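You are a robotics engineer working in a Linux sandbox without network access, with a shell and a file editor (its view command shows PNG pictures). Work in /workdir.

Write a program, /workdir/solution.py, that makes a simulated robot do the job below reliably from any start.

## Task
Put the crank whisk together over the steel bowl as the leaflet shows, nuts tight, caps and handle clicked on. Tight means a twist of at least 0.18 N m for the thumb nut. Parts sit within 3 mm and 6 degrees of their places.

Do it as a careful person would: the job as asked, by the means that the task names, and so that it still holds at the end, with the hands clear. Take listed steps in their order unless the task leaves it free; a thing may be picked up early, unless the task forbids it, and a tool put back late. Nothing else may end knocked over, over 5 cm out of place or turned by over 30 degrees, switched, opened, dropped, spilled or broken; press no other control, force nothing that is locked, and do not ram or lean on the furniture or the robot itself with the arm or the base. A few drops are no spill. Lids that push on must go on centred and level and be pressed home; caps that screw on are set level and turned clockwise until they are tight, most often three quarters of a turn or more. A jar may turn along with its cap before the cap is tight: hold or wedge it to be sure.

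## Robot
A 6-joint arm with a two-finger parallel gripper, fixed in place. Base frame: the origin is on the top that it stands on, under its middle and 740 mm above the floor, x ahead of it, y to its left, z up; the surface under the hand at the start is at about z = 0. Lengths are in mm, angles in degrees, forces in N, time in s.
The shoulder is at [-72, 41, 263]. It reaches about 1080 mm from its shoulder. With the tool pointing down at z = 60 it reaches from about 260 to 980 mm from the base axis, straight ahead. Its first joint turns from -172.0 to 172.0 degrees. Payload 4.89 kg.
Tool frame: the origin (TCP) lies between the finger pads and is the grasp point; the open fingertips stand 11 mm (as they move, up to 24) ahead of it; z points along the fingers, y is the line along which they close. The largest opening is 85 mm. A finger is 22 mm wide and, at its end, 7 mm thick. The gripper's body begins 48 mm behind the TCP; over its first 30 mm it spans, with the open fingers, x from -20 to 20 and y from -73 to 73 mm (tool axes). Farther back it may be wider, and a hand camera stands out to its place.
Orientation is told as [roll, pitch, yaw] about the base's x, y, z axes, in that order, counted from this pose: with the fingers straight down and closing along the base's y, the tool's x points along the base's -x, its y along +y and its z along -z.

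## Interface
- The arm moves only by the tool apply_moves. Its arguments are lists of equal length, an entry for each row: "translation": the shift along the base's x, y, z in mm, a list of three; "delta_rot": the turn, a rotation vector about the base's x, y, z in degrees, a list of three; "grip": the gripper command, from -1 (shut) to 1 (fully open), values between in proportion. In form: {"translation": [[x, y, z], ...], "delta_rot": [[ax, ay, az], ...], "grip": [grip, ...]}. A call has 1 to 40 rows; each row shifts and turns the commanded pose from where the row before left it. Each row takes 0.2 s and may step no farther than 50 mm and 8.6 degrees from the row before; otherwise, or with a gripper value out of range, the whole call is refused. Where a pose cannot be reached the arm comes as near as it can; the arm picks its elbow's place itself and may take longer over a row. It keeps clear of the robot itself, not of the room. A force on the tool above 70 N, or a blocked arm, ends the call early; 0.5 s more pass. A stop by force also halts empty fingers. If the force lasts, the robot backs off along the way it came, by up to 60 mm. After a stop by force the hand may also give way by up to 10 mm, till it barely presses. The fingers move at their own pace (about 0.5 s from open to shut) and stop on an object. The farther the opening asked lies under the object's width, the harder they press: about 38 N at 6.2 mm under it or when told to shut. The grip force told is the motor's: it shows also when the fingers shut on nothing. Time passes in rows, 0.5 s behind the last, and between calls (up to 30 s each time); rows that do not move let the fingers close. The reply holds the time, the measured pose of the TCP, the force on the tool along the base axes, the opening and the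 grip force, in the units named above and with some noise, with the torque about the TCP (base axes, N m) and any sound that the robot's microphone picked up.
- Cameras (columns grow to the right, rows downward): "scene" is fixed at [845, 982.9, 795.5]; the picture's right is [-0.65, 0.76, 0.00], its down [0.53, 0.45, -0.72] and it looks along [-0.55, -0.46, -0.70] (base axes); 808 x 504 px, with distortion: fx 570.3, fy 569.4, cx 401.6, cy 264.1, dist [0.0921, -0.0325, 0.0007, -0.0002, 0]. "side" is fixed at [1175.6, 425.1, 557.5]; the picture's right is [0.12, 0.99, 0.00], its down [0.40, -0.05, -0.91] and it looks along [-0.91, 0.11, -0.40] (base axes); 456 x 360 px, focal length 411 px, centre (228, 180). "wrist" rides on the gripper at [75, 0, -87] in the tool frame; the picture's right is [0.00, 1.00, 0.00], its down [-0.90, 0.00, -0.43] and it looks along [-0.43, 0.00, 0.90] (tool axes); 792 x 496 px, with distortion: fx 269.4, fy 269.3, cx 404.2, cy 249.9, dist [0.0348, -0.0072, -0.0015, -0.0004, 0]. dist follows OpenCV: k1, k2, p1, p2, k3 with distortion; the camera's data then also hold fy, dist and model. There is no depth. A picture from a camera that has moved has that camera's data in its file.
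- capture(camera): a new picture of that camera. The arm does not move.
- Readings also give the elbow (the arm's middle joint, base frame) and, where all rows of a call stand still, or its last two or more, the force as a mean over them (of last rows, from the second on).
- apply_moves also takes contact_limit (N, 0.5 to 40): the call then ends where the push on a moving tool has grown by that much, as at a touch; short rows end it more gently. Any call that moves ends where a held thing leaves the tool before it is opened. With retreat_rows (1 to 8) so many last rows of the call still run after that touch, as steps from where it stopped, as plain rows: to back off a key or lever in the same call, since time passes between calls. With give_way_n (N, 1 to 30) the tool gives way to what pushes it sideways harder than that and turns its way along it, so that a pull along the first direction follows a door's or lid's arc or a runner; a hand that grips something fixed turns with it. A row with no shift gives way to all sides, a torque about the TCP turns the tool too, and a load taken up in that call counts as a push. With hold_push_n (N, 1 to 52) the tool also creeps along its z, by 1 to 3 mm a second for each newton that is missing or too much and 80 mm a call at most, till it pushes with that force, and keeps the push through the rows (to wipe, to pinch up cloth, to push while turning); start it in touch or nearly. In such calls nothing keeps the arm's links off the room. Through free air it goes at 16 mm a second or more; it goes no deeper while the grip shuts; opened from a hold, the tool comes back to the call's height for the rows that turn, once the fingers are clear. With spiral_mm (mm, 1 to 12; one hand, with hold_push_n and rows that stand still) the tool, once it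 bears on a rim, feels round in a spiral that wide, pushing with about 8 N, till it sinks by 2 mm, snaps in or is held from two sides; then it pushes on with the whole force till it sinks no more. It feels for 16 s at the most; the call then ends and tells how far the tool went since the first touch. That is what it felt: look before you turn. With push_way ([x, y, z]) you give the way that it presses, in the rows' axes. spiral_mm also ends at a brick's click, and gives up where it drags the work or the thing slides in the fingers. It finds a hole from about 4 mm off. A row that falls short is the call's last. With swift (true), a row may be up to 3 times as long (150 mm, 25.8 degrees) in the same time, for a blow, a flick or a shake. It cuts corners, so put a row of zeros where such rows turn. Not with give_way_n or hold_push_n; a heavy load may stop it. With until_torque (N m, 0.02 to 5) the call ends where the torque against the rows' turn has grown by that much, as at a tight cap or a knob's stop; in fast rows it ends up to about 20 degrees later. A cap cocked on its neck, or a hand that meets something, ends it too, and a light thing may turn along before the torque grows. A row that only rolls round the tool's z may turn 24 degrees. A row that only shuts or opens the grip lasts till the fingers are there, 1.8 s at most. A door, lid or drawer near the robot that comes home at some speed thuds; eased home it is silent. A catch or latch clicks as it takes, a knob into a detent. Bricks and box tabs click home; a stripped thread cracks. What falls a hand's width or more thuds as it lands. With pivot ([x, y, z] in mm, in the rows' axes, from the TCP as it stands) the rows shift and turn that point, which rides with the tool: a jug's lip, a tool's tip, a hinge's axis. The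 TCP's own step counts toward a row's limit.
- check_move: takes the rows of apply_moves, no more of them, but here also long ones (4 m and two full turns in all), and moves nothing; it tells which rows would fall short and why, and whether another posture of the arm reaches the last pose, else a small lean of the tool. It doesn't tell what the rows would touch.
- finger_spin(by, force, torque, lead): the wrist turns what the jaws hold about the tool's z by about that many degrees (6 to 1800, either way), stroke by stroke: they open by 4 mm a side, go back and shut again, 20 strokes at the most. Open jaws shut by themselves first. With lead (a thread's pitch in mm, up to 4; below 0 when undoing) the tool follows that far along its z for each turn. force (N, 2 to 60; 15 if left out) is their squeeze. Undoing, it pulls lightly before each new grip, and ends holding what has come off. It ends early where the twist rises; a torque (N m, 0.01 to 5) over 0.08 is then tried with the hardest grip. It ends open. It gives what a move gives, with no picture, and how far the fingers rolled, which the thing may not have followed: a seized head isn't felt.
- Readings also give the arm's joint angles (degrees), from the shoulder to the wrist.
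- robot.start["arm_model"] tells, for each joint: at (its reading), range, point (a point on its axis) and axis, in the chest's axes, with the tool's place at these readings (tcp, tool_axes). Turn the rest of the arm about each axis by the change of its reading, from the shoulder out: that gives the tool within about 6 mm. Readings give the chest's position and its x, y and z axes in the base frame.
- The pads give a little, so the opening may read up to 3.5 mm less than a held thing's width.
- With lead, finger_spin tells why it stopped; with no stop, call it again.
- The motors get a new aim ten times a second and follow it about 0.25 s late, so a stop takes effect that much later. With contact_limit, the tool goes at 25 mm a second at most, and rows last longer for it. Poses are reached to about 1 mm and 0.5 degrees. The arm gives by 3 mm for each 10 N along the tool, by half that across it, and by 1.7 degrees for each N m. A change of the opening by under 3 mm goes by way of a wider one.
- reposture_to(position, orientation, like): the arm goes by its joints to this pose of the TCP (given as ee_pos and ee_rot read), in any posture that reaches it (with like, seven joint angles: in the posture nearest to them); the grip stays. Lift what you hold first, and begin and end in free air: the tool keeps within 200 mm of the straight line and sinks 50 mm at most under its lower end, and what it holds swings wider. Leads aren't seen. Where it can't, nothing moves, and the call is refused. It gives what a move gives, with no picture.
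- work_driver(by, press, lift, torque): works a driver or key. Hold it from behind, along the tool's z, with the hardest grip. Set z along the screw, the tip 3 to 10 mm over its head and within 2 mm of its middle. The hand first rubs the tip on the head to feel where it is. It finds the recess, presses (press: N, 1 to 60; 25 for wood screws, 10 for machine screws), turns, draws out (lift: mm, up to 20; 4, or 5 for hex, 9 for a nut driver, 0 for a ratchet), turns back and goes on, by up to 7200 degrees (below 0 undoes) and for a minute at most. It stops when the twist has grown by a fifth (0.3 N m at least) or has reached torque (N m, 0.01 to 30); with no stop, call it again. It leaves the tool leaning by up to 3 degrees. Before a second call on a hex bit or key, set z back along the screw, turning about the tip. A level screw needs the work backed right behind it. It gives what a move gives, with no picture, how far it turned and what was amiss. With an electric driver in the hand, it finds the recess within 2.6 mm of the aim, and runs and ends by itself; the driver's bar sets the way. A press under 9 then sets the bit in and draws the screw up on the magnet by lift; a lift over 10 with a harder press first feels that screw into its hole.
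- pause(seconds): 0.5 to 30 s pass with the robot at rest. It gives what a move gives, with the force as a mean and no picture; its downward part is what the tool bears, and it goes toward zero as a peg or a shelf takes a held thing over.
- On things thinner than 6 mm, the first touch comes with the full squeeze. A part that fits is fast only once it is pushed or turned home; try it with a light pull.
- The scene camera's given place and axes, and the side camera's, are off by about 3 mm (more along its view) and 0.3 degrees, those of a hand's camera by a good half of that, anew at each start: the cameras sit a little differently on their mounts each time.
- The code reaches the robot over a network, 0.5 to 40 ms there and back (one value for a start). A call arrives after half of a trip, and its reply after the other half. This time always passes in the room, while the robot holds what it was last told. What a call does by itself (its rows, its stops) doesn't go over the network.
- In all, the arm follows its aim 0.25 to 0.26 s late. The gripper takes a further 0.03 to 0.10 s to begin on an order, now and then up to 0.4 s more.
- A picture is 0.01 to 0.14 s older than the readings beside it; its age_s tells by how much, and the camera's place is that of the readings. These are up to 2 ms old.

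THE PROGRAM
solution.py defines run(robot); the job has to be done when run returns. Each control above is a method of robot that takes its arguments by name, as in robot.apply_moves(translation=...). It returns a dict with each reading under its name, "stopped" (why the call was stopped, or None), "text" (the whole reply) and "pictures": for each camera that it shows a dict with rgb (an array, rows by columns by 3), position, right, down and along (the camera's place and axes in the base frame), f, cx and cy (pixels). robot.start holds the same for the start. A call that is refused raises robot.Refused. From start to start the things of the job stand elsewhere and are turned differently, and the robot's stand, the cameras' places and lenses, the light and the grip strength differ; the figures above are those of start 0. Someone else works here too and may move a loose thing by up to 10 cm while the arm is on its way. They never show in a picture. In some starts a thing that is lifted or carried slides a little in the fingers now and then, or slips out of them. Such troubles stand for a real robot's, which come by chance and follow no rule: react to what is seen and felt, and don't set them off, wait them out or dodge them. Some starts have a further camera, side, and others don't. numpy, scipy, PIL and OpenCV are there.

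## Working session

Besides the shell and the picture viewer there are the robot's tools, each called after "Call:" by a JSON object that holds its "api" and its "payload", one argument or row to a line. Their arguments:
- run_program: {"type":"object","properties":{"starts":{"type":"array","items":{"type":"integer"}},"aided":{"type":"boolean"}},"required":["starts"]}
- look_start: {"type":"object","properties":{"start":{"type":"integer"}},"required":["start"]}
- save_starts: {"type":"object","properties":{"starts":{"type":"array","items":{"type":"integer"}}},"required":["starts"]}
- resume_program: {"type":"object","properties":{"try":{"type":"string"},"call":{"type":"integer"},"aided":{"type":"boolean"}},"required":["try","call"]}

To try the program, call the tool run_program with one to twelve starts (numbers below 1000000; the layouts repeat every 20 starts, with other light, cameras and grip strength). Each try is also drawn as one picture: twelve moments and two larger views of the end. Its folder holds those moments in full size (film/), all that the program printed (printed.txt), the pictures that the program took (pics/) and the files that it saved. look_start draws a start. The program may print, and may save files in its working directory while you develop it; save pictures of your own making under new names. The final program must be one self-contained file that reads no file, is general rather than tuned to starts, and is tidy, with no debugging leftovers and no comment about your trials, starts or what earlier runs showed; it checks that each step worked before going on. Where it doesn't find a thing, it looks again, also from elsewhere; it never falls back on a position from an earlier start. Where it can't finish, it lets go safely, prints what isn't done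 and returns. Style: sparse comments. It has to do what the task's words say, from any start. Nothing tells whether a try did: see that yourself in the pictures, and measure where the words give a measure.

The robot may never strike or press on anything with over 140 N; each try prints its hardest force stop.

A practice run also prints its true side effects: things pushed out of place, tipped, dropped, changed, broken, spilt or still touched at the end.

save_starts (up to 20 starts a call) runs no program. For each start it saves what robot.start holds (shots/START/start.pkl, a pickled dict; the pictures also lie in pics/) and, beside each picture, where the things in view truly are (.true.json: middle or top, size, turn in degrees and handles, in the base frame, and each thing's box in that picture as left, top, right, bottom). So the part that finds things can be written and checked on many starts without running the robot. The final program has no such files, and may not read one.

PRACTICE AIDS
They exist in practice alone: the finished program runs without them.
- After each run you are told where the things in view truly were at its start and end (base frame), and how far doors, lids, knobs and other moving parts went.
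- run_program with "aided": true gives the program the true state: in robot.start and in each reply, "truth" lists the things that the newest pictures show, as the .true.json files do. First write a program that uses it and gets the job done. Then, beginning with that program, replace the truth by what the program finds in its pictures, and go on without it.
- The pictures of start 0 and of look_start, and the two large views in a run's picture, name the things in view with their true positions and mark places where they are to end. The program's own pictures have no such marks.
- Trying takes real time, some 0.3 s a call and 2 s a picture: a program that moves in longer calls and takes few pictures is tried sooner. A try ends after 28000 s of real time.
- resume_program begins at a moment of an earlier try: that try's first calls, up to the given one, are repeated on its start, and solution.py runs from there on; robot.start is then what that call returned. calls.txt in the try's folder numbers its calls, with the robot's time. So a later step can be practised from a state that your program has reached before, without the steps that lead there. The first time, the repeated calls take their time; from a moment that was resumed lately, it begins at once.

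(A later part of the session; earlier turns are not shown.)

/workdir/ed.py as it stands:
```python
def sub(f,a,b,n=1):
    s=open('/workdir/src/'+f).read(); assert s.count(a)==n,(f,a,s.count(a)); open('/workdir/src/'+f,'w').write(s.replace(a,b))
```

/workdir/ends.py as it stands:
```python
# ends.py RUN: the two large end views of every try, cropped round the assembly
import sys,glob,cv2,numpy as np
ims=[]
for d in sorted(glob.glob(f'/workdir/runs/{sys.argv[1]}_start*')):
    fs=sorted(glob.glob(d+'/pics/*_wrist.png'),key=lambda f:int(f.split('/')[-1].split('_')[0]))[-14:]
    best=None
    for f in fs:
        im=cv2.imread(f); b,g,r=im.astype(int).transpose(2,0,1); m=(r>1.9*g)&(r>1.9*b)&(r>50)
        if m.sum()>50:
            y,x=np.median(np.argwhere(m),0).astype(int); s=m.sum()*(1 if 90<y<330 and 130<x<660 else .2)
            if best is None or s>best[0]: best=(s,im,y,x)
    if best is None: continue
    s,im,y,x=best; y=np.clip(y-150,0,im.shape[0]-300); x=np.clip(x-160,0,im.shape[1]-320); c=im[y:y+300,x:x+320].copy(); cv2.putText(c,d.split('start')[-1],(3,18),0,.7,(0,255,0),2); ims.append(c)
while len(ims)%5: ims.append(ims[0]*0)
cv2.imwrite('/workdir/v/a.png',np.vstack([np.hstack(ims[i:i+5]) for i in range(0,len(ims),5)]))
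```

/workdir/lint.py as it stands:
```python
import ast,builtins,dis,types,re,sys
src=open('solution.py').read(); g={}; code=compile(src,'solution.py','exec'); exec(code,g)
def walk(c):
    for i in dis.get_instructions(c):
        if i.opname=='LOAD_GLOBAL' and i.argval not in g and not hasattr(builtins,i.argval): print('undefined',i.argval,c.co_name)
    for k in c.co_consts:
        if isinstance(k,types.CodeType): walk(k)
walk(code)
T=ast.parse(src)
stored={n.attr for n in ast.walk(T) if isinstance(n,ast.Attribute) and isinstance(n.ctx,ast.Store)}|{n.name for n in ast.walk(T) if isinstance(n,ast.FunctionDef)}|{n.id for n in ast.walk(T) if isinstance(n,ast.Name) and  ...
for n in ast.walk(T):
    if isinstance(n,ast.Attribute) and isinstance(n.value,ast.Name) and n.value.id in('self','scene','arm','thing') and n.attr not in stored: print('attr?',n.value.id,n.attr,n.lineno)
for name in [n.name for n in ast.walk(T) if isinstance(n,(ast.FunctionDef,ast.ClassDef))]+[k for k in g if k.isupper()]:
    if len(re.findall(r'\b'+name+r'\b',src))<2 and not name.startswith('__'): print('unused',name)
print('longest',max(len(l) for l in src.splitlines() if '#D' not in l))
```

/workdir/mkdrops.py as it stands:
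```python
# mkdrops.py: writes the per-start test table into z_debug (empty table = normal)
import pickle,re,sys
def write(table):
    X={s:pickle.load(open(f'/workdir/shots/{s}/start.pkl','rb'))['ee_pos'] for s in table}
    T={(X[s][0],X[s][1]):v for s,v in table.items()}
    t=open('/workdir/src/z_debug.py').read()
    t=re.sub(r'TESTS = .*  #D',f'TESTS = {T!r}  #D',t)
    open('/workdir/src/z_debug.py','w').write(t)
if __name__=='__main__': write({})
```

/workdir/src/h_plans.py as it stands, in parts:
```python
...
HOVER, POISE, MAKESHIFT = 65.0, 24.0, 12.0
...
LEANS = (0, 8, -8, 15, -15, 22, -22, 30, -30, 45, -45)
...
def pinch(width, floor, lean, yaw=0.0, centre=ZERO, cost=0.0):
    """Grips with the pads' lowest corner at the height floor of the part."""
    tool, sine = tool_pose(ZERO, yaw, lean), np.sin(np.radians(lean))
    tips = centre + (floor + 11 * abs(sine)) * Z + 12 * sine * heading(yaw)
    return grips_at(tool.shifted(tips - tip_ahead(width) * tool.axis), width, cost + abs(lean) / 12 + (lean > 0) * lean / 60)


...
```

Call:
{"api": "run_program", "payload": {
  "starts": [2,3,5],
  "aided": true
}}

```text
start 2: the program ran to its end; ended at 291 s after 181 calls; force stops 0; side effects: none; picture: runs/049_start2/film.png
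truly, at the start (base frame, mm): whisk stand middle [383.0, -97.0, 79.0], turned 58.0 degrees; bowl ring middle [213.0, 101.0, 6.0], turned -71.0 degrees; footed steel bowl middle [381.0, 300.0, 52.0], turned 44.0 degrees; gear bridge middle [592.0, 49.0, 37.0], turned -43.0 degrees; spacer middle [648.0, -159.0, 20.0], turned -173.0 degrees; wire whisk middle [597.0, -169.0, 22.0], turned 148.0 degrees; small gear middle [944.0, -116.0, 9.0], turned 112.0 degrees; spacer middle [667.0, -432.0, 20.0], turned -135.0 degrees; wire whisk middle [850.0, -284.0, 26.0], turned 9.0 degrees; small gear middle [750.0, -463.0, 9.0], turned 92.0 degrees; crank gear middle [656.0, -264.0, 32.0], turned -14.0 degrees; sugar funnel middle [865.0, -236.0, 116.0], turned -40.0 degrees; thumb nut middle [675.0, -516.0, 8.0], turned -35.0 degrees; spindle cap middle [701.0, -399.0, 7.0], turned 125.0 degrees; thumb nut middle [921.0, -403.0, 8.0], turned -130.0 degrees; spindle cap middle [415.0, -418.0, 7.0], turned -74.0 degrees
truly, at the end (base frame, mm): whisk stand middle [383.0, -97.0, 79.0], turned 58.0 degrees; bowl ring middle [384.0, -98.0, 24.0], turned -131.0 degrees; footed steel bowl middle [381.0, 300.0, 52.0], turned 44.0 degrees; gear bridge middle [592.0, 49.0, 37.0], turned -43.0 degrees; spacer middle [648.0, -159.0, 20.0], turned -173.0 degrees; wire whisk middle [597.0, -169.0, 22.0], turned 148.0 degrees; small gear middle [944.0, -116.0, 9.0], turned 112.0 degrees; spacer middle [667.0, -432.0, 20.0], turned -135.0 degrees; wire whisk middle [850.0, -284.0, 26.0], turned 9.0 degrees; small gear middle [750.0, -463.0, 9.0], turned 92.0 degrees; crank gear middle [656.0, -264.0, 32.0], turned -14.0 degrees; sugar funnel middle [865.0, -236.0, 116.0], turned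 -40.0 degrees; thumb nut middle [675.0, -516.0, 8.0], turned -35.0 degrees; spindle cap middle [701.0, -399.0, 7.0], turned 125.0 degrees; thumb nut middle [921.0, -403.0, 8.0], turned -130.0 degrees; spindle cap middle [415.0, -418.0, 7.0], turned -74.0 degrees
Stopped, as the test ends here. Not built in: bowl, spacer, spacer, bridge, nut, nut, whisk, whisk, gear, gear, cap, cap, funnel, crank, handle, blue cap.
Setbacks on the way: test: the ring slipped out of the fingers; ring: the ring slipped out of the fingers.

start 3: the program ran to its end; ended at 233 s after 151 calls; force stops 0; side effects: none; picture: runs/049_start3/film.png
truly, at the start (base frame, mm): whisk stand middle [470.0, -81.0, 79.0], turned -45.0 degrees; bowl ring middle [286.0, 112.0, 6.0], turned -33.0 degrees; footed steel bowl middle [344.0, 379.0, 52.0], turned -55.0 degrees; gear bridge middle [571.0, 82.0, 37.0], turned -46.0 degrees; spacer middle [649.0, -178.0, 20.0], turned -143.0 degrees; wire whisk middle [875.0, -319.0, 22.0], turned -57.0 degrees; small gear middle [710.0, -234.0, 9.0], turned -52.0 degrees; spacer middle [628.0, -324.0, 20.0], turned -20.0 degrees; wire whisk middle [786.0, -429.0, 22.0], turned 149.0 degrees; small gear middle [620.0, -230.0, 9.0], turned -170.0 degrees; crank gear middle [407.0, -435.0, 32.0], turned 178.0 degrees; sugar funnel middle [831.0, -244.0, 116.0], turned -51.0 degrees; thumb nut middle [337.0, -224.0, 8.0], turned 2.0 degrees; spindle cap middle [570.0, -38.0, 7.0], turned 130.0 degrees; thumb nut middle [664.0, -410.0, 8.0], turned -14.0 degrees; spindle cap middle [492.0, -258.0, 7.0], turned 13.0 degrees
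truly, at the end (base frame, mm): whisk stand middle [470.0, -81.0, 79.0], turned -45.0 degrees; bowl ring middle [471.0, -83.0, 24.0], turned -26.0 degrees; footed steel bowl middle [344.0, 379.0, 52.0], turned -55.0 degrees; gear bridge middle [571.0, 82.0, 37.0], turned -46.0 degrees; spacer middle [649.0, -178.0, 20.0], turned -143.0 degrees; wire whisk middle [875.0, -319.0, 22.0], turned -57.0 degrees; small gear middle [710.0, -234.0, 9.0], turned -52.0 degrees; spacer middle [628.0, -324.0, 20.0], turned -20.0 degrees; wire whisk middle [786.0, -429.0, 22.0], turned 149.0 degrees; small gear middle [620.0, -230.0, 9.0], turned -170.0 degrees; crank gear middle [407.0, -435.0, 32.0], turned 178.0 degrees; sugar funnel middle [831.0, -244.0, 116.0], turned -51.0 degrees; thumb nut middle [337.0, -224.0, 8.0], turned 2.0 degrees; spindle cap middle [570.0, -38.0, 7.0], turned 130.0 degrees; thumb nut middle [664.0, -410.0, 8.0], turned -14.0 degrees; spindle cap middle [492.0, -258.0, 7.0], turned 13.0 degrees
Stopped, as the test ends here. Not built in: bowl, spacer, spacer, bridge, nut, nut, whisk, whisk, gear, gear, cap, cap, funnel, crank, handle, blue cap.
Setbacks on the way: test: the ring slipped out of the fingers.

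start 5: the program ran to its end; ended at 339 s after 225 calls; force stops 0; side effects: none; picture: runs/049_start5/film.png
truly, at the start (base frame, mm): whisk stand middle [415.0, -191.0, 79.0], turned 75.0 degrees; bowl ring middle [208.0, -35.0, 6.0], turned -51.0 degrees; footed steel bowl middle [361.0, 319.0, 52.0], turned 106.0 degrees; gear bridge middle [597.0, -19.0, 37.0], turned -44.0 degrees; spacer middle [925.0, -413.0, 20.0], turned 157.0 degrees; wire whisk middle [562.0, -386.0, 22.0], turned -54.0 degrees; small gear middle [708.0, -456.0, 9.0], turned 169.0 degrees; spacer middle [584.0, -337.0, 20.0], turned -71.0 degrees; wire whisk middle [778.0, -452.0, 22.0], turned 176.0 degrees; small gear middle [658.0, -505.0, 9.0], turned 66.0 degrees; crank gear middle [678.0, -318.0, 32.0], turned -46.0 degrees; sugar funnel middle [858.0, -309.0, 116.0], turned -59.0 degrees; thumb nut middle [607.0, -247.0, 8.0], turned -167.0 degrees; spindle cap middle [561.0, -411.0, 7.0], turned -50.0 degrees; thumb nut middle [884.0, -460.0, 8.0], turned -112.0 degrees; spindle cap middle [816.0, -538.0, 7.0], turned -154.0 degrees
truly, at the end (base frame, mm): whisk stand middle [415.0, -191.0, 79.0], turned 75.0 degrees; bowl ring middle [415.0, -192.0, 24.0], turned -57.0 degrees; footed steel bowl middle [361.0, 319.0, 52.0], turned 106.0 degrees; gear bridge middle [528.0, 34.0, 37.0], turned -45.0 degrees; spacer middle [925.0, -413.0, 20.0], turned 157.0 degrees; wire whisk middle [562.0, -386.0, 22.0], turned -54.0 degrees; small gear middle [708.0, -456.0, 9.0], turned 169.0 degrees; spacer middle [584.0, -337.0, 20.0], turned -71.0 degrees; wire whisk middle [778.0, -452.0, 22.0], turned 176.0 degrees; small gear middle [658.0,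 -505.0, 9.0], turned 66.0 degrees; crank gear middle [678.0, -318.0, 32.0], turned -46.0 degrees; sugar funnel middle [858.0, -309.0, 116.0], turned -59.0 degrees; thumb nut middle [607.0, -247.0, 8.0], turned -167.0 degrees; spindle cap middle [561.0, -411.0, 7.0], turned -50.0 degrees; thumb nut middle [884.0, -460.0, 8.0], turned -112.0 degrees; spindle cap middle [816.0, -538.0, 7.0], turned -154.0 degrees
Stopped, as the test ends here. Not built in: bowl, spacer, spacer, bridge, nut, nut, whisk, whisk, gear, gear, cap, cap, funnel, crank, handle, blue cap.
Setbacks on the way: test: the ring slipped out of the fingers; ring: the ring slipped out of the fingers; ring: the grasp missed.
```

```bash
cd /workdir; for s in 2 3 5; do echo "### $s"; awk '/TEST/{f=1} f' runs/049_start$s/log.txt | grep -v "pic \|   at \|share" | awk '/== bowl/{exit} 1' | head -40 | cut -c1-170; done
```

```text
### 2
### 3
### 5
```

```bash
cd /workdir && ls && cat build.py && grep -n "pinch(12" -B12 -A8 src/h_plans.py
```

```text
__pycache__
build.py
cal.py
dev.py
e1.py
e2.py
e3.py
e4.py
e40.py
e41.py
e5.py
e6.py
ed.py
ends.py
ev.py
exp_rest.py
final_040.py
final_045.py
final_047.py
fp.py
geo.py
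lay.py
layouts.pkl
leaf.py
lg.sh
lib0.py
lib1.py
lint.py
mkdrops.py
o0.txt
o1.txt
ok.py
paper
paper.py
pics
pq.sh
pr.sh
runs
rv.py
sc.py
shots
show.py
solution.py
src
src023
src025
src026
src030
src031
src033
src034b
src036
src038
src039
src042
src045
src047
start0
steps1.py
survey0.py
survey1.py
syn.py
t1.py
t10.py
t100.py
t101.py
t102.py
t103.py
t104.py
t105.py
t106.py
t107.py
t108.py
t109.py
t11.py
t12.py
t13.py
t14.py
t15.py
t16.py
t17.py
t18.py
t19.py
t2.py
t20.py
t21.py
t22.py
t23.py
t24.py
t25.py
t26.py
t27.py
t28.py
t29.py
t3.py
t30.py
t31.py
t32.py
t33.py
t34.py
t35.py
t36.py
t37.py
t38.py
t39.py
t4.py
t40.py
t41.py
t42.py
t43.py
t44.py
t45.py
t46.py
t47.py
t48.py
t49.py
t5.py
t50.py
t51.py
t52.py
t53.py
t54.py
t55.py
t56.py
t57.py
t58.py
t59.py
t6.py
t60.py
t61.py
t62.py
t63.py
t64.py
t65.py
t66.py
t67.py
t68.py
t69.py
t7.py
t70.py
t71.py
t72.py
t73.py
t74.py
t75.py
t76.py
t77.py
t78.py
t79.py
t8.py
t80.py
t81.py
t82.out
t82.py
t83.pkl
t83.py
t84.out
t84.pkl
t84.py
t85.py
t86.py
t87.py
t88.pkl
t88.py
t89.py
t9.py
t90.py
t91.py
t92.py
t93.py
t93.sh
t94.py
t95.py
t96.py
t97.py
t98.py
t99.py
t_h.py
t_h2.py
t_m.py
t_r.py
topv.py
tr.py
truth.py
tv.py
two.sh
v
whisks.pkl
woods.pkl
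import glob,sys
final=len(sys.argv)>1
text=''.join(open(f).read() for f in sorted(glob.glob('/workdir/src/*.py')) if not(final and 'z_debug' in f))
if final: text=''.join(l for l in text.splitlines(True) if not l.rstrip().endswith('#D'))
compile(text,'solution.py','exec'); open('/workdir/solution.py','w').write(text); print(len(text.splitlines()),'lines')
52-            + [grip for lean in (45, 60, 75, 90, 105, 120, 135) for side in (-1, 1) for grip in across(-79, side * lean, 33, 8, 8)]
53-            + both(edgewise))
54-
55-
56-def rim_grip(lean, side):
57-    tool = Pose([98.5, 0, 103], turn(12 * Y) @ tool_pose(ZERO, 90 * side, lean).R)
58-    return Grip(tool, 2, 38, abs(lean) / 8)
59-
60-
61-def all_grips(kind):
62-    if kind == "ring":
63-        return [grip for lean in (*LEANS, 55, -55, -64, -72) for yaw in (90, -90)
64:                for grip in pinch(12, 6, lean, yaw, 50 * X, MAKESHIFT * (lean not in LEANS))]
65-    if kind == "bowl":
66-        return [rim_grip(lean, side) for lean in LEANS[:9] for side in (-1, 1)]
67-    if kind == "bridge":
68-        holes = [tool_pose(27 * Z, yaw) for yaw in (90, -90)]
69-        return ([Grip(tool, 41.5, 62, 0) for tool in holes]
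70-                + [grip for lean in LEANS[:9] for yaw in range(0, 360, 45)
71-                   for grip in pinch(8, 30, lean, yaw, cost=5 if yaw % 180 == 90 else MAKESHIFT)])
72-    if kind == "crank":
```

```bash
cd /workdir && diff -r src047 src; ls runs | tail -20
```

```text
diff -r src047/d_finding.py src/d_finding.py
183c183
<             labels[silhouette(view, [MOUNT_PLATE, BASE_COLUMN]) & (labels != WOOD) & (labels != RED)] = UNSEEN
---
>             labels[silhouette(view, [MOUNT_SPACE, BASE_COLUMN]) & (labels != WOOD) & (labels != RED)] = UNSEEN
diff -r src047/e_arm.py src/e_arm.py
8c8,9
< MOUNT_PLATE = box((-115, 160), (-215, 135), (0, 100))
---
> MOUNT_SPACE = box((-115, 160), (-215, 135), (0, 100))
> MOUNT_SOLIDS = [box((-115, 160), (-215, 135), (66, 100)), rod(112, 0, 30), rod(95, 30, 66)]
diff -r src047/f_room.py src/f_room.py
15c15
<         self.obstacles = Obstacles([MOUNT_PLATE, *solids])
---
>         self.obstacles = Obstacles([*MOUNT_SOLIDS, *solids])
diff -r src047/g_scene.py src/g_scene.py
32c32
<         return [MOUNT_PLATE, *[solid for thing in self.things if thing not in without for solid in thing.cover]]
---
>         return MOUNT_SOLIDS + [solid for thing in self.things if thing not in without for solid in thing.cover]
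46c46
<         deep = [MOUNT_PLATE, *(rod(100, 0, 99).moved(bowl.pose) for bowl in self.all("bowl") if bowl is not self.held)]
---
>         deep = [MOUNT_SPACE, *(rod(100, 0, 99).moved(bowl.pose) for bowl in self.all("bowl") if bowl is not self.held)]
189c189
<         points = points[Obstacles([MOUNT_PLATE, *self.solids()]).distances(points).min(0) > 8]
---
>         points = points[Obstacles([MOUNT_SPACE, *self.solids()]).distances(points).min(0) > 8]
diff -r src047/h_plans.py src/h_plans.py
63c63,64
<         return [grip for lean in LEANS for yaw in (90, -90) for grip in pinch(12, 6, lean, yaw, 50 * X)]
---
>         return [grip for lean in (*LEANS, 55, -55, -64, -72) for yaw in (90, -90)
>                 for grip in pinch(12, 6, lean, yaw, 50 * X, MAKESHIFT * (lean not in LEANS))]
161c162,163
<         self.around = Obstacles([solid for other in others for solid in other.solids if Obstacles([solid]).gap(self.points) > -9])
---
>         solids = MOUNT_SOLIDS + [solid for other in others for solid in other.solids]
>         self.around = Obstacles([solid for solid in solids if Obstacles([solid]).gap(self.points) > -9])
249c251
<     taken, clearance = Obstacles([MOUNT_PLATE, *solids, *scene.reserved]), Clearance(solids, 45)
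---
>     taken, clearance = Obstacles([MOUNT_SPACE, *solids, *scene.reserved]), Clearance(solids, 45)
306c308
<     fixed, clearance = Obstacles([MOUNT_PLATE, *scene.walls]), Clearance(scene.solids(stand), 26)
---
>     fixed, clearance = Obstacles([MOUNT_SPACE, *scene.walls]), Clearance(scene.solids(stand), 26)
328c330
<     around, clearance = Obstacles([MOUNT_PLATE, *solids, *scene.reserved]), Clearance(solids, 84)
---
>     around, clearance = Obstacles([MOUNT_SPACE, *solids, *scene.reserved]), Clearance(solids, 84)
diff -r src047/z_debug.py src/z_debug.py
40,41c40,41
< DROPS, UNTIL = [], 99  #D
< TESTS = {}  #D
---
> DROPS, UNTIL = [], 1  #D
> TESTS = {(430.0, -427.1): ([('under', (142, -100), 0)], 1), (412.9, -213.8): ([('under', (139, 111), 0)], 1), (433.8, 96.5): ([('under', (125, 115), 0)], 1)}  #D
53a54,68
>     if DROPS and DROPS[0][0] == "under":  #D
>         place, clear = DROPS.pop(0)[1], Job.clear_site  #D
>         def under(self, site):  #D
>             clear(self, site)  #D
>             scene, arm = self.scene, self.arm  #D
>             ring = scene.all("ring")[0]; home = ring.pose  #D
>             ring.pose = upright([*place, 0]); there = self.plan_to_move([ring]); tool = there and ring.pose @ there.spin @ there.grip.tool; ring.pose = home  #D
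>             plan = there and choose(scene, ring, [there.grip], [home])  #D
>             if not plan: print("no test plan", bool(there)); return  #D
>             with self.trying("test"):  #D
>                 self.pick(plan)  #D
>                 if not scene.travel(tool.shifted(there.lift[-1])): raise Trouble("no test way")  #D
>                 log("TEST", [arm.feel(tool.shifted(s), 10) for s in (there.lift[0], ZERO)], arm.tool.p, tool.p)  #D
>                 self.release(None); arm.lost = ring  #D
>         Job.clear_site = under  #D
045_start138
045_start139
046_start11
047_start180
047_start181
047_start182
047_start183
047_start184
047_start185
047_start186
047_start187
047_start188
047_start189
048_start182
048_start5
048_start6
048_start9
049_start2
049_start3
049_start5
```

```bash
cd /workdir && sed -n 1,50p src/h_plans.py; for s in 2 3 5; do echo "== $s"; ls runs/049_start$s | head -20 | tr '\n' ' '; cat runs/049_start$s/printed.txt | head -30; done
```

```text
# ---------------------------------------------------------------- choosing grasps

HOVER, POISE, MAKESHIFT = 65.0, 24.0, 12.0
# A grip gives the tool in the part's axes; one that costs MAKESHIFT or more is only good for moving the part aside.
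Grip = collections.namedtuple("Grip", "tool width opening cost")
Plan = collections.namedtuple("Plan", "thing grip spin back lift cost")
LEANS = (0, 8, -8, 15, -15, 22, -22, 30, -30, 45, -45)


def grips_at(tool, width, cost):
    """A wide grip, and one for tight places."""
    return [Grip(tool, width, width + 18, cost), Grip(tool, width, width + 10, cost + 2)]


def pinch(width, floor, lean, yaw=0.0, centre=ZERO, cost=0.0):
    """Grips with the pads' lowest corner at the height floor of the part."""
    tool, sine = tool_pose(ZERO, yaw, lean), np.sin(np.radians(lean))
    tips = centre + (floor + 11 * abs(sine)) * Z + 12 * sine * heading(yaw)
    return grips_at(tool.shifted(tips - tip_ahead(width) * tool.axis), width, cost + abs(lean) / 12 + (lean > 0) * lean / 60)


def rolled(grip, roll):
    """The same grip from a hand that leans sideways."""
    tips = Pose(grip.tool.out(tip_ahead(grip.width) * Z))
    tool = tips @ Pose(ZERO, turn(roll * heading(bearing(grip.tool.R[:, 1]) + 90))) @ tips.inverse() @ grip.tool
    lowest = tool.out(hand_skin(round(grip.opening))[0])[:, 2].min()
    return grip._replace(tool=tool.shifted(max(1.5 - lowest, 0) * Z), cost=grip.cost + MAKESHIFT + abs(roll) / 4)


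def small_grips(width, floor, top_width, top_floor):
    plain = [grip for lean in LEANS for grip in pinch(width, floor, lean)]
    high = [grip for lean in LEANS for grip in pinch(top_width, top_floor, lean, cost=MAKESHIFT)]
    return plain + high + [rolled(grip, roll) for grip in plain + high if grip.opening < grip.width + 11 for roll in (-20, -10, 10, 20)]


def whisk_grips():
    def across(z, lean, width, beyond, cost):
        tool = tool_pose(z * Z, 0, lean)
        return grips_at(tool.shifted((beyond - tip_ahead(width)) * tool.axis), width, MAKESHIFT + cost + abs(abs(lean) - 90) / 20)

    def edgewise(side):
        tool = Pose(-4 * Z, turn(90 * side * X) @ DOWN)
        return grips_at(tool.shifted(-(7 + tip_ahead(16)) * tool.axis), 16, MAKESHIFT + 11)

    slants = (0, 15, -15, 30, -30, 45, -45, 60, -60, 75, -75, 90, 110, 130)
    return ([grip for lean in slants for grip in pinch(9, 5.5 + max(lean - 90, 0) * 0.45, lean, cost=-abs(lean) / 20)]
            + [grip for lean in slants[:9] for grip in pinch(7, 17, lean, cost=6)]
            + [grip for lean in (45, 60, 75, 90, 105, 120, 135) for side in (-1, 1) for grip in across(-31, side * lean, 7, 9, 0)]
== 2
calls.txt end.pkl film film.png log.txt p001.pkl p002.pkl p003.pkl p004.pkl p005.pkl p006.pkl p007.pkl p008.pkl p009.pkl p010.pkl p011.pkl p012.pkl p013.pkl p014.pkl p015.pkl Stopped, as the test ends here. Not built in: bowl, spacer, spacer, bridge, nut, nut, whisk, whisk, gear, gear, cap, cap, funnel, crank, handle, blue cap.
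Setbacks on the way: test: the ring slipped out of the fingers; ring: the ring slipped out of the fingers.
== 3
calls.txt end.pkl film film.png log.txt p001.pkl p002.pkl p003.pkl p004.pkl p005.pkl p006.pkl p007.pkl p008.pkl p009.pkl p010.pkl p011.pkl p012.pkl p013.pkl p014.pkl p015.pkl Stopped, as the test ends here. Not built in: bowl, spacer, spacer, bridge, nut, nut, whisk, whisk, gear, gear, cap, cap, funnel, crank, handle, blue cap.
Setbacks on the way: test: the ring slipped out of the fingers.
== 5
calls.txt end.pkl film film.png log.txt p001.pkl p002.pkl p003.pkl p004.pkl p005.pkl p006.pkl p007.pkl p008.pkl p009.pkl p010.pkl p011.pkl p012.pkl p013.pkl p014.pkl p015.pkl Stopped, as the test ends here. Not built in: bowl, spacer, spacer, bridge, nut, nut, whisk, whisk, gear, gear, cap, cap, funnel, crank, handle, blue cap.
Setbacks on the way: test: the ring slipped out of the fingers; ring: the ring slipped out of the fingers; ring: the grasp missed.
```

```bash
cd /workdir && grep -n -A22 "TEST" runs/049_start2/log.txt | cut -c1-220 | head -60; python3 ends.py 047
```

```text
(no output)
```

```bash
cd /workdir && cut -c1-200 runs/049_start2/log.txt | grep -n -i -E "plan|grip|pick|slip|grasp|lean" | head -40; grep -n "def tip_ahead" -A8 src/*.py; grep -n '"ring"' src/*.py | head -30
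```

```text
60:  plan ring 0.00 64.00 12 30 20.31 ([0.0 0.0 40.0])
67:TROUBLE the ring slipped out of the fingers 
85:  plan ring 0.00 22.00 12 30 6.81 ([0.0 0.0 40.0])
92:TROUBLE the ring slipped out of the fingers 
104:  plan ring 0.00 22.00 12 30 6.77 ([0.0 0.0 40.0])
src/b_parts.py:96:def tip_ahead(width):
src/b_parts.py-97-    return np.sqrt(57.15 ** 2 - (width / 2 - 6) ** 2) - 32.85
src/b_parts.py-98-
src/b_parts.py-99-
src/b_parts.py-100-def finger_solids(width):
src/b_parts.py-101-    tip, half = tip_ahead(width), width / 2
src/b_parts.py-102-    return both(lambda s: [box((-11, 11), sorted((s * half, s * (half + 8))), (tip - 9, tip)),
src/b_parts.py-103-                           box((-11, 11), sorted((s * half, s * (half + 13))), (tip - 38, tip - 9))])
src/b_parts.py-104-
src/b_parts.py:33:    "ring": Shape([rod(56, 0, 11)], [rim(56, 11), rim(56, 0, -1), rim(44, 11, hole=True)], [rod(56, 0, 11)]),
src/d_finding.py:61:HOLLOW, BORED = ("ring", "bowl", "bridge"), ("cap", "handle", "blue cap")
src/d_finding.py:117:    "ring": Looks({RED: 1}, [hoops((50, 6))], [hoops((34, 6), (66, 6))]),
src/g_scene.py:7:STOCK = [*LARGE, "funnel", "ring", "crank", "blue cap", "handle", *2 * ["gear", "whisk", "spacer", "nut", "cap"]]
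src/h_plans.py:62:    if kind == "ring":
src/h_plans.py:161:        others = [other for other in others if not hangs and not (thing.kind in HOLLOW and other.kind in ("ring", "stand"))]
src/i_job.py:7:JOINTS = {"ring": Joint(5, 6), "bowl": Joint(12, 6), "spacer": Joint(65, 8), "bridge": Joint(25, 8), "nut": Joint(13, 6, thread=8),
src/i_job.py:10:ORDER = ["ring", "bowl", "spacer", "spacer", "bridge", "nut", "nut", "whisk", "whisk", "gear", "gear", "cap", "cap", "funnel", "crank",
src/i_job.py:13:CENTRED = {"ring": 1.8, "bowl": 1.5}
src/i_job.py:32:        self.install("ring", stand, recess)
src/i_job.py:352:        arm, close = self.arm, 7 if thing.kind == "ring" else min((joint.entry - joint.thread) / 2, 4.5)
src/i_job.py:500:        if thing.kind == "ring":
src/z_debug.py:59:            ring = scene.all("ring")[0]; home = ring.pose  #D
```

View /workdir/v/a.png

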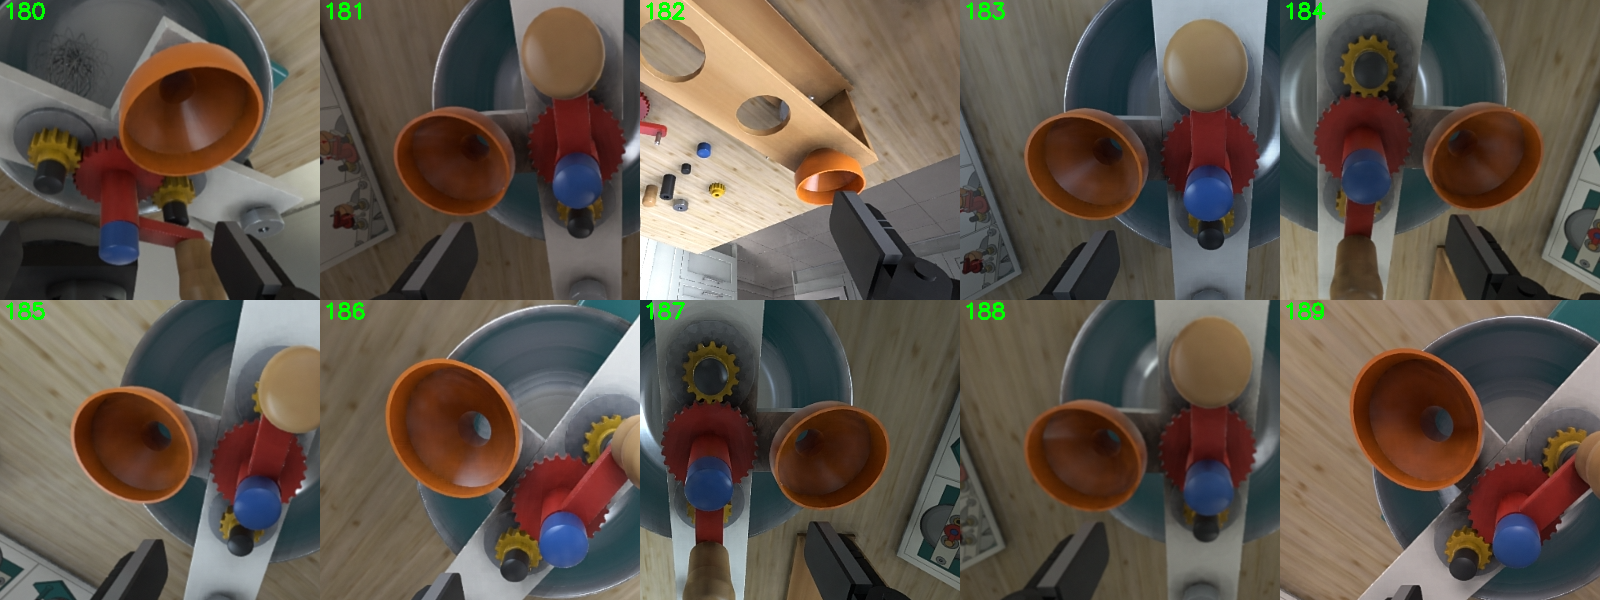

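```bash
cd /workdir && sed -n 55,104p runs/049_start2/log.txt | cut -c1-170; python3 - <<'E'
from ed import sub
sub('h_plans.py','''        return [grip for lean in (*LEANS, 55, -55, -64, -72) for yaw in (90, -90)
                for grip in pinch(12, 6, lean, yaw, 50 * X, MAKESHIFT * (lean not in LEANS))]
''','''        return ([grip for lean in LEANS for yaw in (90, -90) for grip in pinch(12, 6, lean, yaw, 50 * X)]
                + [grip for lean in (55, -55, -64, -72) for yaw in (90, -90) for grip in pinch(12, 2.5, lean, yaw, 50 * X, MAKESHIFT)])
''')
E
python3 build.py; sed -n 1,45p src/f_room.py; timeout 100 python3 t_r.py 0 | tail -8
```

```text
   pic 20
   pic 21
   pic 22
  polish 0 [857.8 -251.7 31.8] 78.57 0.59
  site whisk None 5.80
  plan ring 0.00 64.00 12 30 20.31 ([0.0 0.0 40.0])
   pic 23
  confirm [212.9 101.3 0.0] [-0.2 0.2 0.0] 0.68
  width 9.70 12
   pic 24
   held [0.5 0.0 1.1] 0.59
   ! call 28 stopped in row 8: the held thing left the tool
TROUBLE the ring slipped out of the fingers 
== ring 0 135.80 32.72
   way 6.72
   pic 25
   pic 26
   pic 27
  gone ()
  candidate ring [212.9 101.2 0.0] 0.00 0.95 0.90
   pic 28
   pic 29
   pic 30
  examine ring [212.8 100.9 0.0] 0.00 0.79
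   askew 0.63 [0.2 -0.0 0.4] 0.84
   pic 31
   pic 32
   pic 33
   pic 34
  measure stand [-0.2 0.3 0.0] [0.0 0.0 -0.1] 0.68 4
  plan ring 0.00 22.00 12 30 6.81 ([0.0 0.0 40.0])
   pic 35
  confirm [212.7 101.5 0.0] [-0.1 0.5 0.0] 0.82
  width 10.30 12
   pic 36
   held [0.0 0.0 0.0] 0.60
   ! call 46 stopped in row 10: the held thing left the tool
TROUBLE the ring slipped out of the fingers 
== ring 1 207.30 46.98
   pic 37
   pic 38
   pic 39
  gone ()
  candidate ring [213.9 104.3 0.0] 0.00 0.95 0.92
   pic 40
   pic 41
   pic 42
  examine ring [213.8 104.2 0.0] 0.00 0.84
   askew 0.49 [0.2 0.1 0.6] 0.87
  plan ring 0.00 22.00 12 30 6.77 ([0.0 0.0 40.0])
2548 lines


# ---------------------------------------------------------------- keeping clear

def with_margin(gap, margin):
    """A gap less its margin, most of which may be given up where there is no other way."""
    return max(gap - margin, gap / margin - 0.25) if gap > 0 else gap - margin


class Clearance:
    """Tells how far the arm, the hand and its load stay from the table, the robot and the given solids."""
    BODY, POST = Obstacles([BASE_COLUMN, POLE]), Obstacles([POLE])

    def __init__(self, solids, width, load=None):
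        self.obstacles = Obstacles([*MOUNT_SOLIDS, *solids])
        self.fingers, self.hand = hand_skin(round(width))
        self.load = load

    def of_hand(self, tool):
        fingers, hand = tool.out(self.fingers), tool.out(self.hand)
        if fingers[:, 2].min() < 0.7:
            return -1.0
        gap = min(self.obstacles.gap(fingers) - 1, with_margin(self.obstacles.gap(hand), 4), hand[:, 2].min() - 4)
        if self.load is not None:
            load = tool.out(self.load)
            gap = min(gap, self.obstacles.gap(load) - 2, load[:, 2].min() - 2)
        return gap

    def of_arm(self, q):
        tool, upper, fore, wrist = skeleton(q)
        balls = np.vstack([upper[2:], fore, wrist])
        hand = np.vstack([tool.out(self.hand[::5]), *([] if self.load is None else [tool.out(self.load[::5])])])
        outer = np.vstack([np.c_[hand, np.zeros(len(hand))], wrist])
        inner = np.vstack([upper[:9], fore[:5]])
        own = (norm(outer[:, None, :3] - inner[:, :3]) - outer[:, None, 3] - inner[:, 3]).min()
        return min(with_margin(self.obstacles.gap(balls[:, :3], balls[:, 3]), 8), (balls[:, 2] - balls[:, 3]).min() - 8, own,
                   self.BODY.gap(outer[:, :3], outer[:, 3]), self.POST.gap(balls[3:, :3], balls[3:, 3]))

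    def strain(self, poses):
        """How tight a short way is; infinite where it is blocked or out of reach."""
        total, last = 0.0, None
        for tool in poses:
            q = posture(tool)
            if q is None or (last is not None and np.abs(q - last).max() > 45):
                return np.inf
[142.62 112.11   0.  ] 1.4052597508602487
(213, 101) ring True 6.8 lean 22 [209. 151.  33.] [[0.0, 0.0, 40.0]] gap 32.0 5.2 13.0 1.7
(139, 111) ring False 22.4 lean 55 [158. 158.  25.] [[80.0, 0.0, 4.0], [80.0, 0.0, 70.0]] gap 3.2 5.2 1.1 1.6
(130, -105) None
(152, -70) ring False 10.3 lean 45 [ 161. -120.   31.] [[80.0, 0.0, 4.0], [80.0, 0.0, 70.0]] gap 2.9 5.2 12.8 1.6
(60, 157) ring True 7.5 lean 30 [ 20. 187.  33.] [[0.0, 0.0, 40.0]] gap 16.3 5.2 8.0 1.7
(205, -40) ring True 7.2 lean 30 [242.  -6.  33.] [[0.0, 0.0, 40.0]] gap 31.4 5.2 13.0 1.1
```

Call:
{"api": "run_program", "payload": {
  "starts": [2,3,5],
  "aided": true
}}

```text
start 2: the program ran to its end; ended at 305 s after 170 calls; force stops 0; side effects: none; picture: runs/050_start2/film.png
truly, at the start (base frame, mm): whisk stand middle [383.0, -97.0, 79.0], turned 58.0 degrees; bowl ring middle [213.0, 101.0, 6.0], turned -71.0 degrees; footed steel bowl middle [381.0, 300.0, 52.0], turned 44.0 degrees; gear bridge middle [592.0, 49.0, 37.0], turned -43.0 degrees; spacer middle [648.0, -159.0, 20.0], turned -173.0 degrees; wire whisk middle [597.0, -169.0, 22.0], turned 148.0 degrees; small gear middle [944.0, -116.0, 9.0], turned 112.0 degrees; spacer middle [667.0, -432.0, 20.0], turned -135.0 degrees; wire whisk middle [850.0, -284.0, 26.0], turned 9.0 degrees; small gear middle [750.0, -463.0, 9.0], turned 92.0 degrees; crank gear middle [656.0, -264.0, 32.0], turned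 -14.0 degrees; sugar funnel middle [865.0, -236.0, 116.0], turned -40.0 degrees; thumb nut middle [675.0, -516.0, 8.0], turned -35.0 degrees; spindle cap middle [701.0, -399.0, 7.0], turned 125.0 degrees; thumb nut middle [921.0, -403.0, 8.0], turned -130.0 degrees; spindle cap middle [415.0, -418.0, 7.0], turned -74.0 degrees
truly, at the end (base frame, mm): whisk stand middle [383.0, -97.0, 79.0], turned 58.0 degrees; bowl ring middle [383.0, -98.0, 24.0], turned 175.0 degrees; footed steel bowl middle [381.0, 300.0, 52.0], turned 44.0 degrees; gear bridge middle [592.0, 49.0, 37.0], turned -43.0 degrees; spacer middle [648.0, -159.0, 20.0], turned -173.0 degrees; wire whisk middle [597.0, -169.0, 22.0], turned 148.0 degrees; small gear middle [944.0, -116.0, 9.0], turned 112.0 degrees; spacer middle [667.0, -432.0, 20.0], turned -135.0 degrees; wire whisk middle [850.0, -284.0, 26.0], turned 9.0 degrees; small gear middle [750.0, -463.0, 9.0], turned 92.0 degrees; crank gear middle [656.0, -264.0, 32.0], turned -14.0 degrees; sugar funnel middle [865.0, -236.0, 116.0], turned -40.0 degrees; thumb nut middle [675.0, -516.0, 8.0], turned -35.0 degrees; spindle cap middle [701.0, -399.0, 7.0], turned 125.0 degrees; thumb nut middle [921.0, -403.0, 8.0], turned -130.0 degrees; spindle cap middle [415.0, -418.0, 7.0], turned -74.0 degrees
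Stopped, as the test ends here. Not built in: bowl, spacer, spacer, bridge, nut, nut, whisk, whisk, gear, gear, cap, cap, funnel, crank, handle, blue cap.

start 3: the program ran to its end; ended at 276 s after 169 calls; force stops 0; side effects: none; picture: runs/050_start3/film.png
truly, at the start (base frame, mm): whisk stand middle [470.0, -81.0, 79.0], turned -45.0 degrees; bowl ring middle [286.0, 112.0, 6.0], turned -33.0 degrees; footed steel bowl middle [344.0, 379.0, 52.0], turned -55.0 degrees; gear bridge middle [571.0, 82.0, 37.0], turned -46.0 degrees; spacer middle [649.0, -178.0, 20.0], turned -143.0 degrees; wire whisk middle [875.0, -319.0, 22.0], turned -57.0 degrees; small gear middle [710.0, -234.0, 9.0], turned -52.0 degrees; spacer middle [628.0, -324.0, 20.0], turned -20.0 degrees; wire whisk middle [786.0, -429.0, 22.0], turned 149.0 degrees; small gear middle [620.0, -230.0, 9.0], turned -170.0 degrees; crank gear middle [407.0, -435.0, 32.0], turned 178.0 degrees; sugar funnel middle [831.0, -244.0, 116.0], turned -51.0 degrees; thumb nut middle [337.0, -224.0, 8.0], turned 2.0 degrees; spindle cap middle [570.0, -38.0, 7.0], turned 130.0 degrees; thumb nut middle [664.0, -410.0, 8.0], turned -14.0 degrees; spindle cap middle [492.0, -258.0, 7.0], turned 13.0 degrees
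truly, at the end (base frame, mm): whisk stand middle [470.0, -81.0, 79.0], turned -45.0 degrees; bowl ring middle [471.0, -81.0, 24.0], turned -155.0 degrees; footed steel bowl middle [344.0, 379.0, 52.0], turned -55.0 degrees; gear bridge middle [571.0, 82.0, 37.0], turned -46.0 degrees; spacer middle [649.0, -178.0, 20.0], turned -143.0 degrees; wire whisk middle [875.0, -319.0, 22.0], turned -57.0 degrees; small gear middle [710.0, -234.0, 9.0], turned -52.0 degrees; spacer middle [628.0, -324.0, 20.0], turned -20.0 degrees; wire whisk middle [786.0, -429.0, 22.0], turned 149.0 degrees; small gear middle [620.0, -230.0, 9.0], turned -170.0 degrees; crank gear middle [407.0, -435.0, 32.0], turned 178.0 degrees; sugar funnel middle [831.0, -244.0, 116.0], turned -51.0 degrees; thumb nut middle [337.0, -224.0, 8.0], turned 2.0 degrees; spindle cap middle [570.0, -38.0, 7.0], turned 130.0 degrees; thumb nut middle [664.0, -410.0, 8.0], turned -14.0 degrees; spindle cap middle [492.0, -258.0, 7.0], turned 13.0 degrees
Stopped, as the test ends here. Not built in: bowl, spacer, spacer, bridge, nut, nut, whisk, whisk, gear, gear, cap, cap, funnel, crank, handle, blue cap.

start 5: the program ran to its end; ended at 260 s after 164 calls; force stops 0; side effects: none; picture: runs/050_start5/film.png
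truly, at the start (base frame, mm): whisk stand middle [415.0, -191.0, 79.0], turned 75.0 degrees; bowl ring middle [208.0, -35.0, 6.0], turned -51.0 degrees; footed steel bowl middle [361.0, 319.0, 52.0], turned 106.0 degrees; gear bridge middle [597.0, -19.0, 37.0], turned -44.0 degrees; spacer middle [925.0, -413.0, 20.0], turned 157.0 degrees; wire whisk middle [562.0, -386.0, 22.0], turned -54.0 degrees; small gear middle [708.0, -456.0, 9.0], turned 169.0 degrees; spacer middle [584.0, -337.0, 20.0], turned -71.0 degrees; wire whisk middle [778.0, -452.0, 22.0], turned 176.0 degrees; small gear middle [658.0, -505.0, 9.0], turned 66.0 degrees; crank gear middle [678.0, -318.0, 32.0], turned -46.0 degrees; sugar funnel middle [858.0, -309.0, 116.0], turned -59.0 degrees; thumb nut middle [607.0, -247.0, 8.0], turned -167.0 degrees; spindle cap middle [561.0, -411.0, 7.0], turned -50.0 degrees; thumb nut middle [884.0, -460.0, 8.0], turned -112.0 degrees; spindle cap middle [816.0, -538.0, 7.0], turned -154.0 degrees
truly, at the end (base frame, mm): whisk stand middle [415.0, -191.0, 79.0], turned 75.0 degrees; bowl ring middle [415.0, -191.0, 24.0], turned 111.0 degrees; footed steel bowl middle [361.0, 319.0, 52.0], turned 106.0 degrees; gear bridge middle [597.0, -19.0, 37.0], turned -44.0 degrees; spacer middle [925.0, -413.0, 20.0], turned 157.0 degrees; wire whisk middle [562.0, -386.0, 22.0], turned -54.0 degrees; small gear middle [708.0, -456.0, 9.0], turned 169.0 degrees; spacer middle [584.0, -337.0, 20.0], turned -71.0 degrees; wire whisk middle [778.0, -452.0, 22.0], turned 176.0 degrees; small gear middle [658.0, -505.0, 9.0], turned 66.0 degrees; crank gear middle [678.0, -318.0, 32.0], turned -46.0 degrees; sugar funnel middle [858.0, -309.0, 116.0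], turned -59.0 degrees; thumb nut middle [607.0, -247.0, 8.0], turned -167.0 degrees; spindle cap middle [561.0, -411.0, 7.0], turned -50.0 degrees; thumb nut middle [884.0, -460.0, 8.0], turned -112.0 degrees; spindle cap middle [816.0, -538.0, 7.0], turned -154.0 degrees
Stopped, as the test ends here. Not built in: bowl, spacer, spacer, bridge, nut, nut, whisk, whisk, gear, gear, cap, cap, funnel, crank, handle, blue cap.
```

```bash
cd /workdir; for s in 2 3 5; do echo "== $s"; cut -c1-200 runs/050_start$s/log.txt | grep -n -i -E "plan|TEST|TROUBLE|width|examine" | head -30; done
```

```text
== 2
96:  plan ring 0.00 55.00 12 30 18.36 ([0.0 0.0 40.0])
99:  width 10.40 12
103:TEST (True True) [157.3 159.1 25.7] [157.6 158.5 25.4]
116:  examine ring [140.2 111.7 0.0] 0.00 0.90
123:  plan ring 0.00 55.00 12 30 22.01 ([80.0 0.0 4.0] [80.0 0.0 70.0])
127:  width 10.30 12
135:  plan ring 0.00 0.00 12 30 4.97 ([0.0 0.0 40.0])
138:  width 11.30 12
161:    if self.done >= UNTIL: raise Missing("the test ends here")  #D
163:<run_path>.Missing: the test ends here
== 3
64:  plan ring 0.00 55.00 12 30 18.36 ([0.0 0.0 40.0])
68:  width 11.30 12
72:TEST (True True) [175.0 124.4 25.9] [175.0 125.1 25.4]
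83:  examine ring [124.8 114.8 0.0] 0.00 0.87
90:  plan ring 0.00 55.00 12 30 21.80 ([0.0 80.0 4.0] [0.0 80.0 70.0])
94:  width 11.00 12
102:  plan ring 0.00 0.00 12 30 4.07 ([0.0 0.0 40.0])
105:  width 11.40 12
127:    if self.done >= UNTIL: raise Missing("the test ends here")  #D
129:<run_path>.Missing: the test ends here
== 5
60:  plan ring 0.00 55.00 12 30 18.23 ([0.0 0.0 40.0])
63:  width 10.80 12
68:TEST (True False) [155.6 -149.6 25.8] [152.1 -150.0 25.4]
77:  examine ring [147.1 -99.5 0.0] 0.00 0.74
84:  plan ring 0.00 45.00 12 30 14.71 ([80.0 0.0 4.0] [80.0 0.0 70.0])
88:  width 10.00 12
96:  plan ring 0.00 0.00 12 30 4.03 ([0.0 0.0 40.0])
99:  width 12.00 12
121:    if self.done >= UNTIL: raise Missing("the test ends here")  #D
123:<run_path>.Missing: the test ends here
```

```bash
cd /workdir && python3 mkdrops.py; python3 build.py final; python3 lint.py; cp solution.py final_051.py; cp -r src src051; diff final_047.py solution.py; grep -n -E "#D|truth|open\(|pickle|UNTIL|TESTS" solution.py
```

```text
2378 lines
longest 146
730c730
<             labels[silhouette(view, [MOUNT_PLATE, BASE_COLUMN]) & (labels != WOOD) & (labels != RED)] = UNSEEN
---
>             labels[silhouette(view, [MOUNT_SPACE, BASE_COLUMN]) & (labels != WOOD) & (labels != RED)] = UNSEEN
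813c813,814
< MOUNT_PLATE = box((-115, 160), (-215, 135), (0, 100))
---
> MOUNT_SPACE = box((-115, 160), (-215, 135), (0, 100))
> MOUNT_SOLIDS = [box((-115, 160), (-215, 135), (66, 100)), rod(112, 0, 30), rod(95, 30, 66)]
981c982
<         self.obstacles = Obstacles([MOUNT_PLATE, *solids])
---
>         self.obstacles = Obstacles([*MOUNT_SOLIDS, *solids])
1123c1124
<         return [MOUNT_PLATE, *[solid for thing in self.things if thing not in without for solid in thing.cover]]
---
>         return MOUNT_SOLIDS + [solid for thing in self.things if thing not in without for solid in thing.cover]
1136c1137
<         deep = [MOUNT_PLATE, *(rod(100, 0, 99).moved(bowl.pose) for bowl in self.all("bowl") if bowl is not self.held)]
---
>         deep = [MOUNT_SPACE, *(rod(100, 0, 99).moved(bowl.pose) for bowl in self.all("bowl") if bowl is not self.held)]
1273c1274
<         points = points[Obstacles([MOUNT_PLATE, *self.solids()]).distances(points).min(0) > 8]
---
>         points = points[Obstacles([MOUNT_SPACE, *self.solids()]).distances(points).min(0) > 8]
1579c1580,1581
<         return [grip for lean in LEANS for yaw in (90, -90) for grip in pinch(12, 6, lean, yaw, 50 * X)]
---
>         return ([grip for lean in LEANS for yaw in (90, -90) for grip in pinch(12, 6, lean, yaw, 50 * X)]
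>                 + [grip for lean in (55, -55, -64, -72) for yaw in (90, -90) for grip in pinch(12, 2.5, lean, yaw, 50 * X, MAKESHIFT)])
1677c1679,1680
<         self.around = Obstacles([solid for other in others for solid in other.solids if Obstacles([solid]).gap(self.points) > -9])
---
>         solids = MOUNT_SOLIDS + [solid for other in others for solid in other.solids]
>         self.around = Obstacles([solid for solid in solids if Obstacles([solid]).gap(self.points) > -9])
1765c1768
<     taken, clearance = Obstacles([MOUNT_PLATE, *solids, *scene.reserved]), Clearance(solids, 45)
---
>     taken, clearance = Obstacles([MOUNT_SPACE, *solids, *scene.reserved]), Clearance(solids, 45)
1822c1825
<     fixed, clearance = Obstacles([MOUNT_PLATE, *scene.walls]), Clearance(scene.solids(stand), 26)
---
>     fixed, clearance = Obstacles([MOUNT_SPACE, *scene.walls]), Clearance(scene.solids(stand), 26)
1844c1847
<     around, clearance = Obstacles([MOUNT_PLATE, *solids, *scene.reserved]), Clearance(solids, 84)
---
>     around, clearance = Obstacles([MOUNT_SPACE, *solids, *scene.reserved]), Clearance(solids, 84)
```

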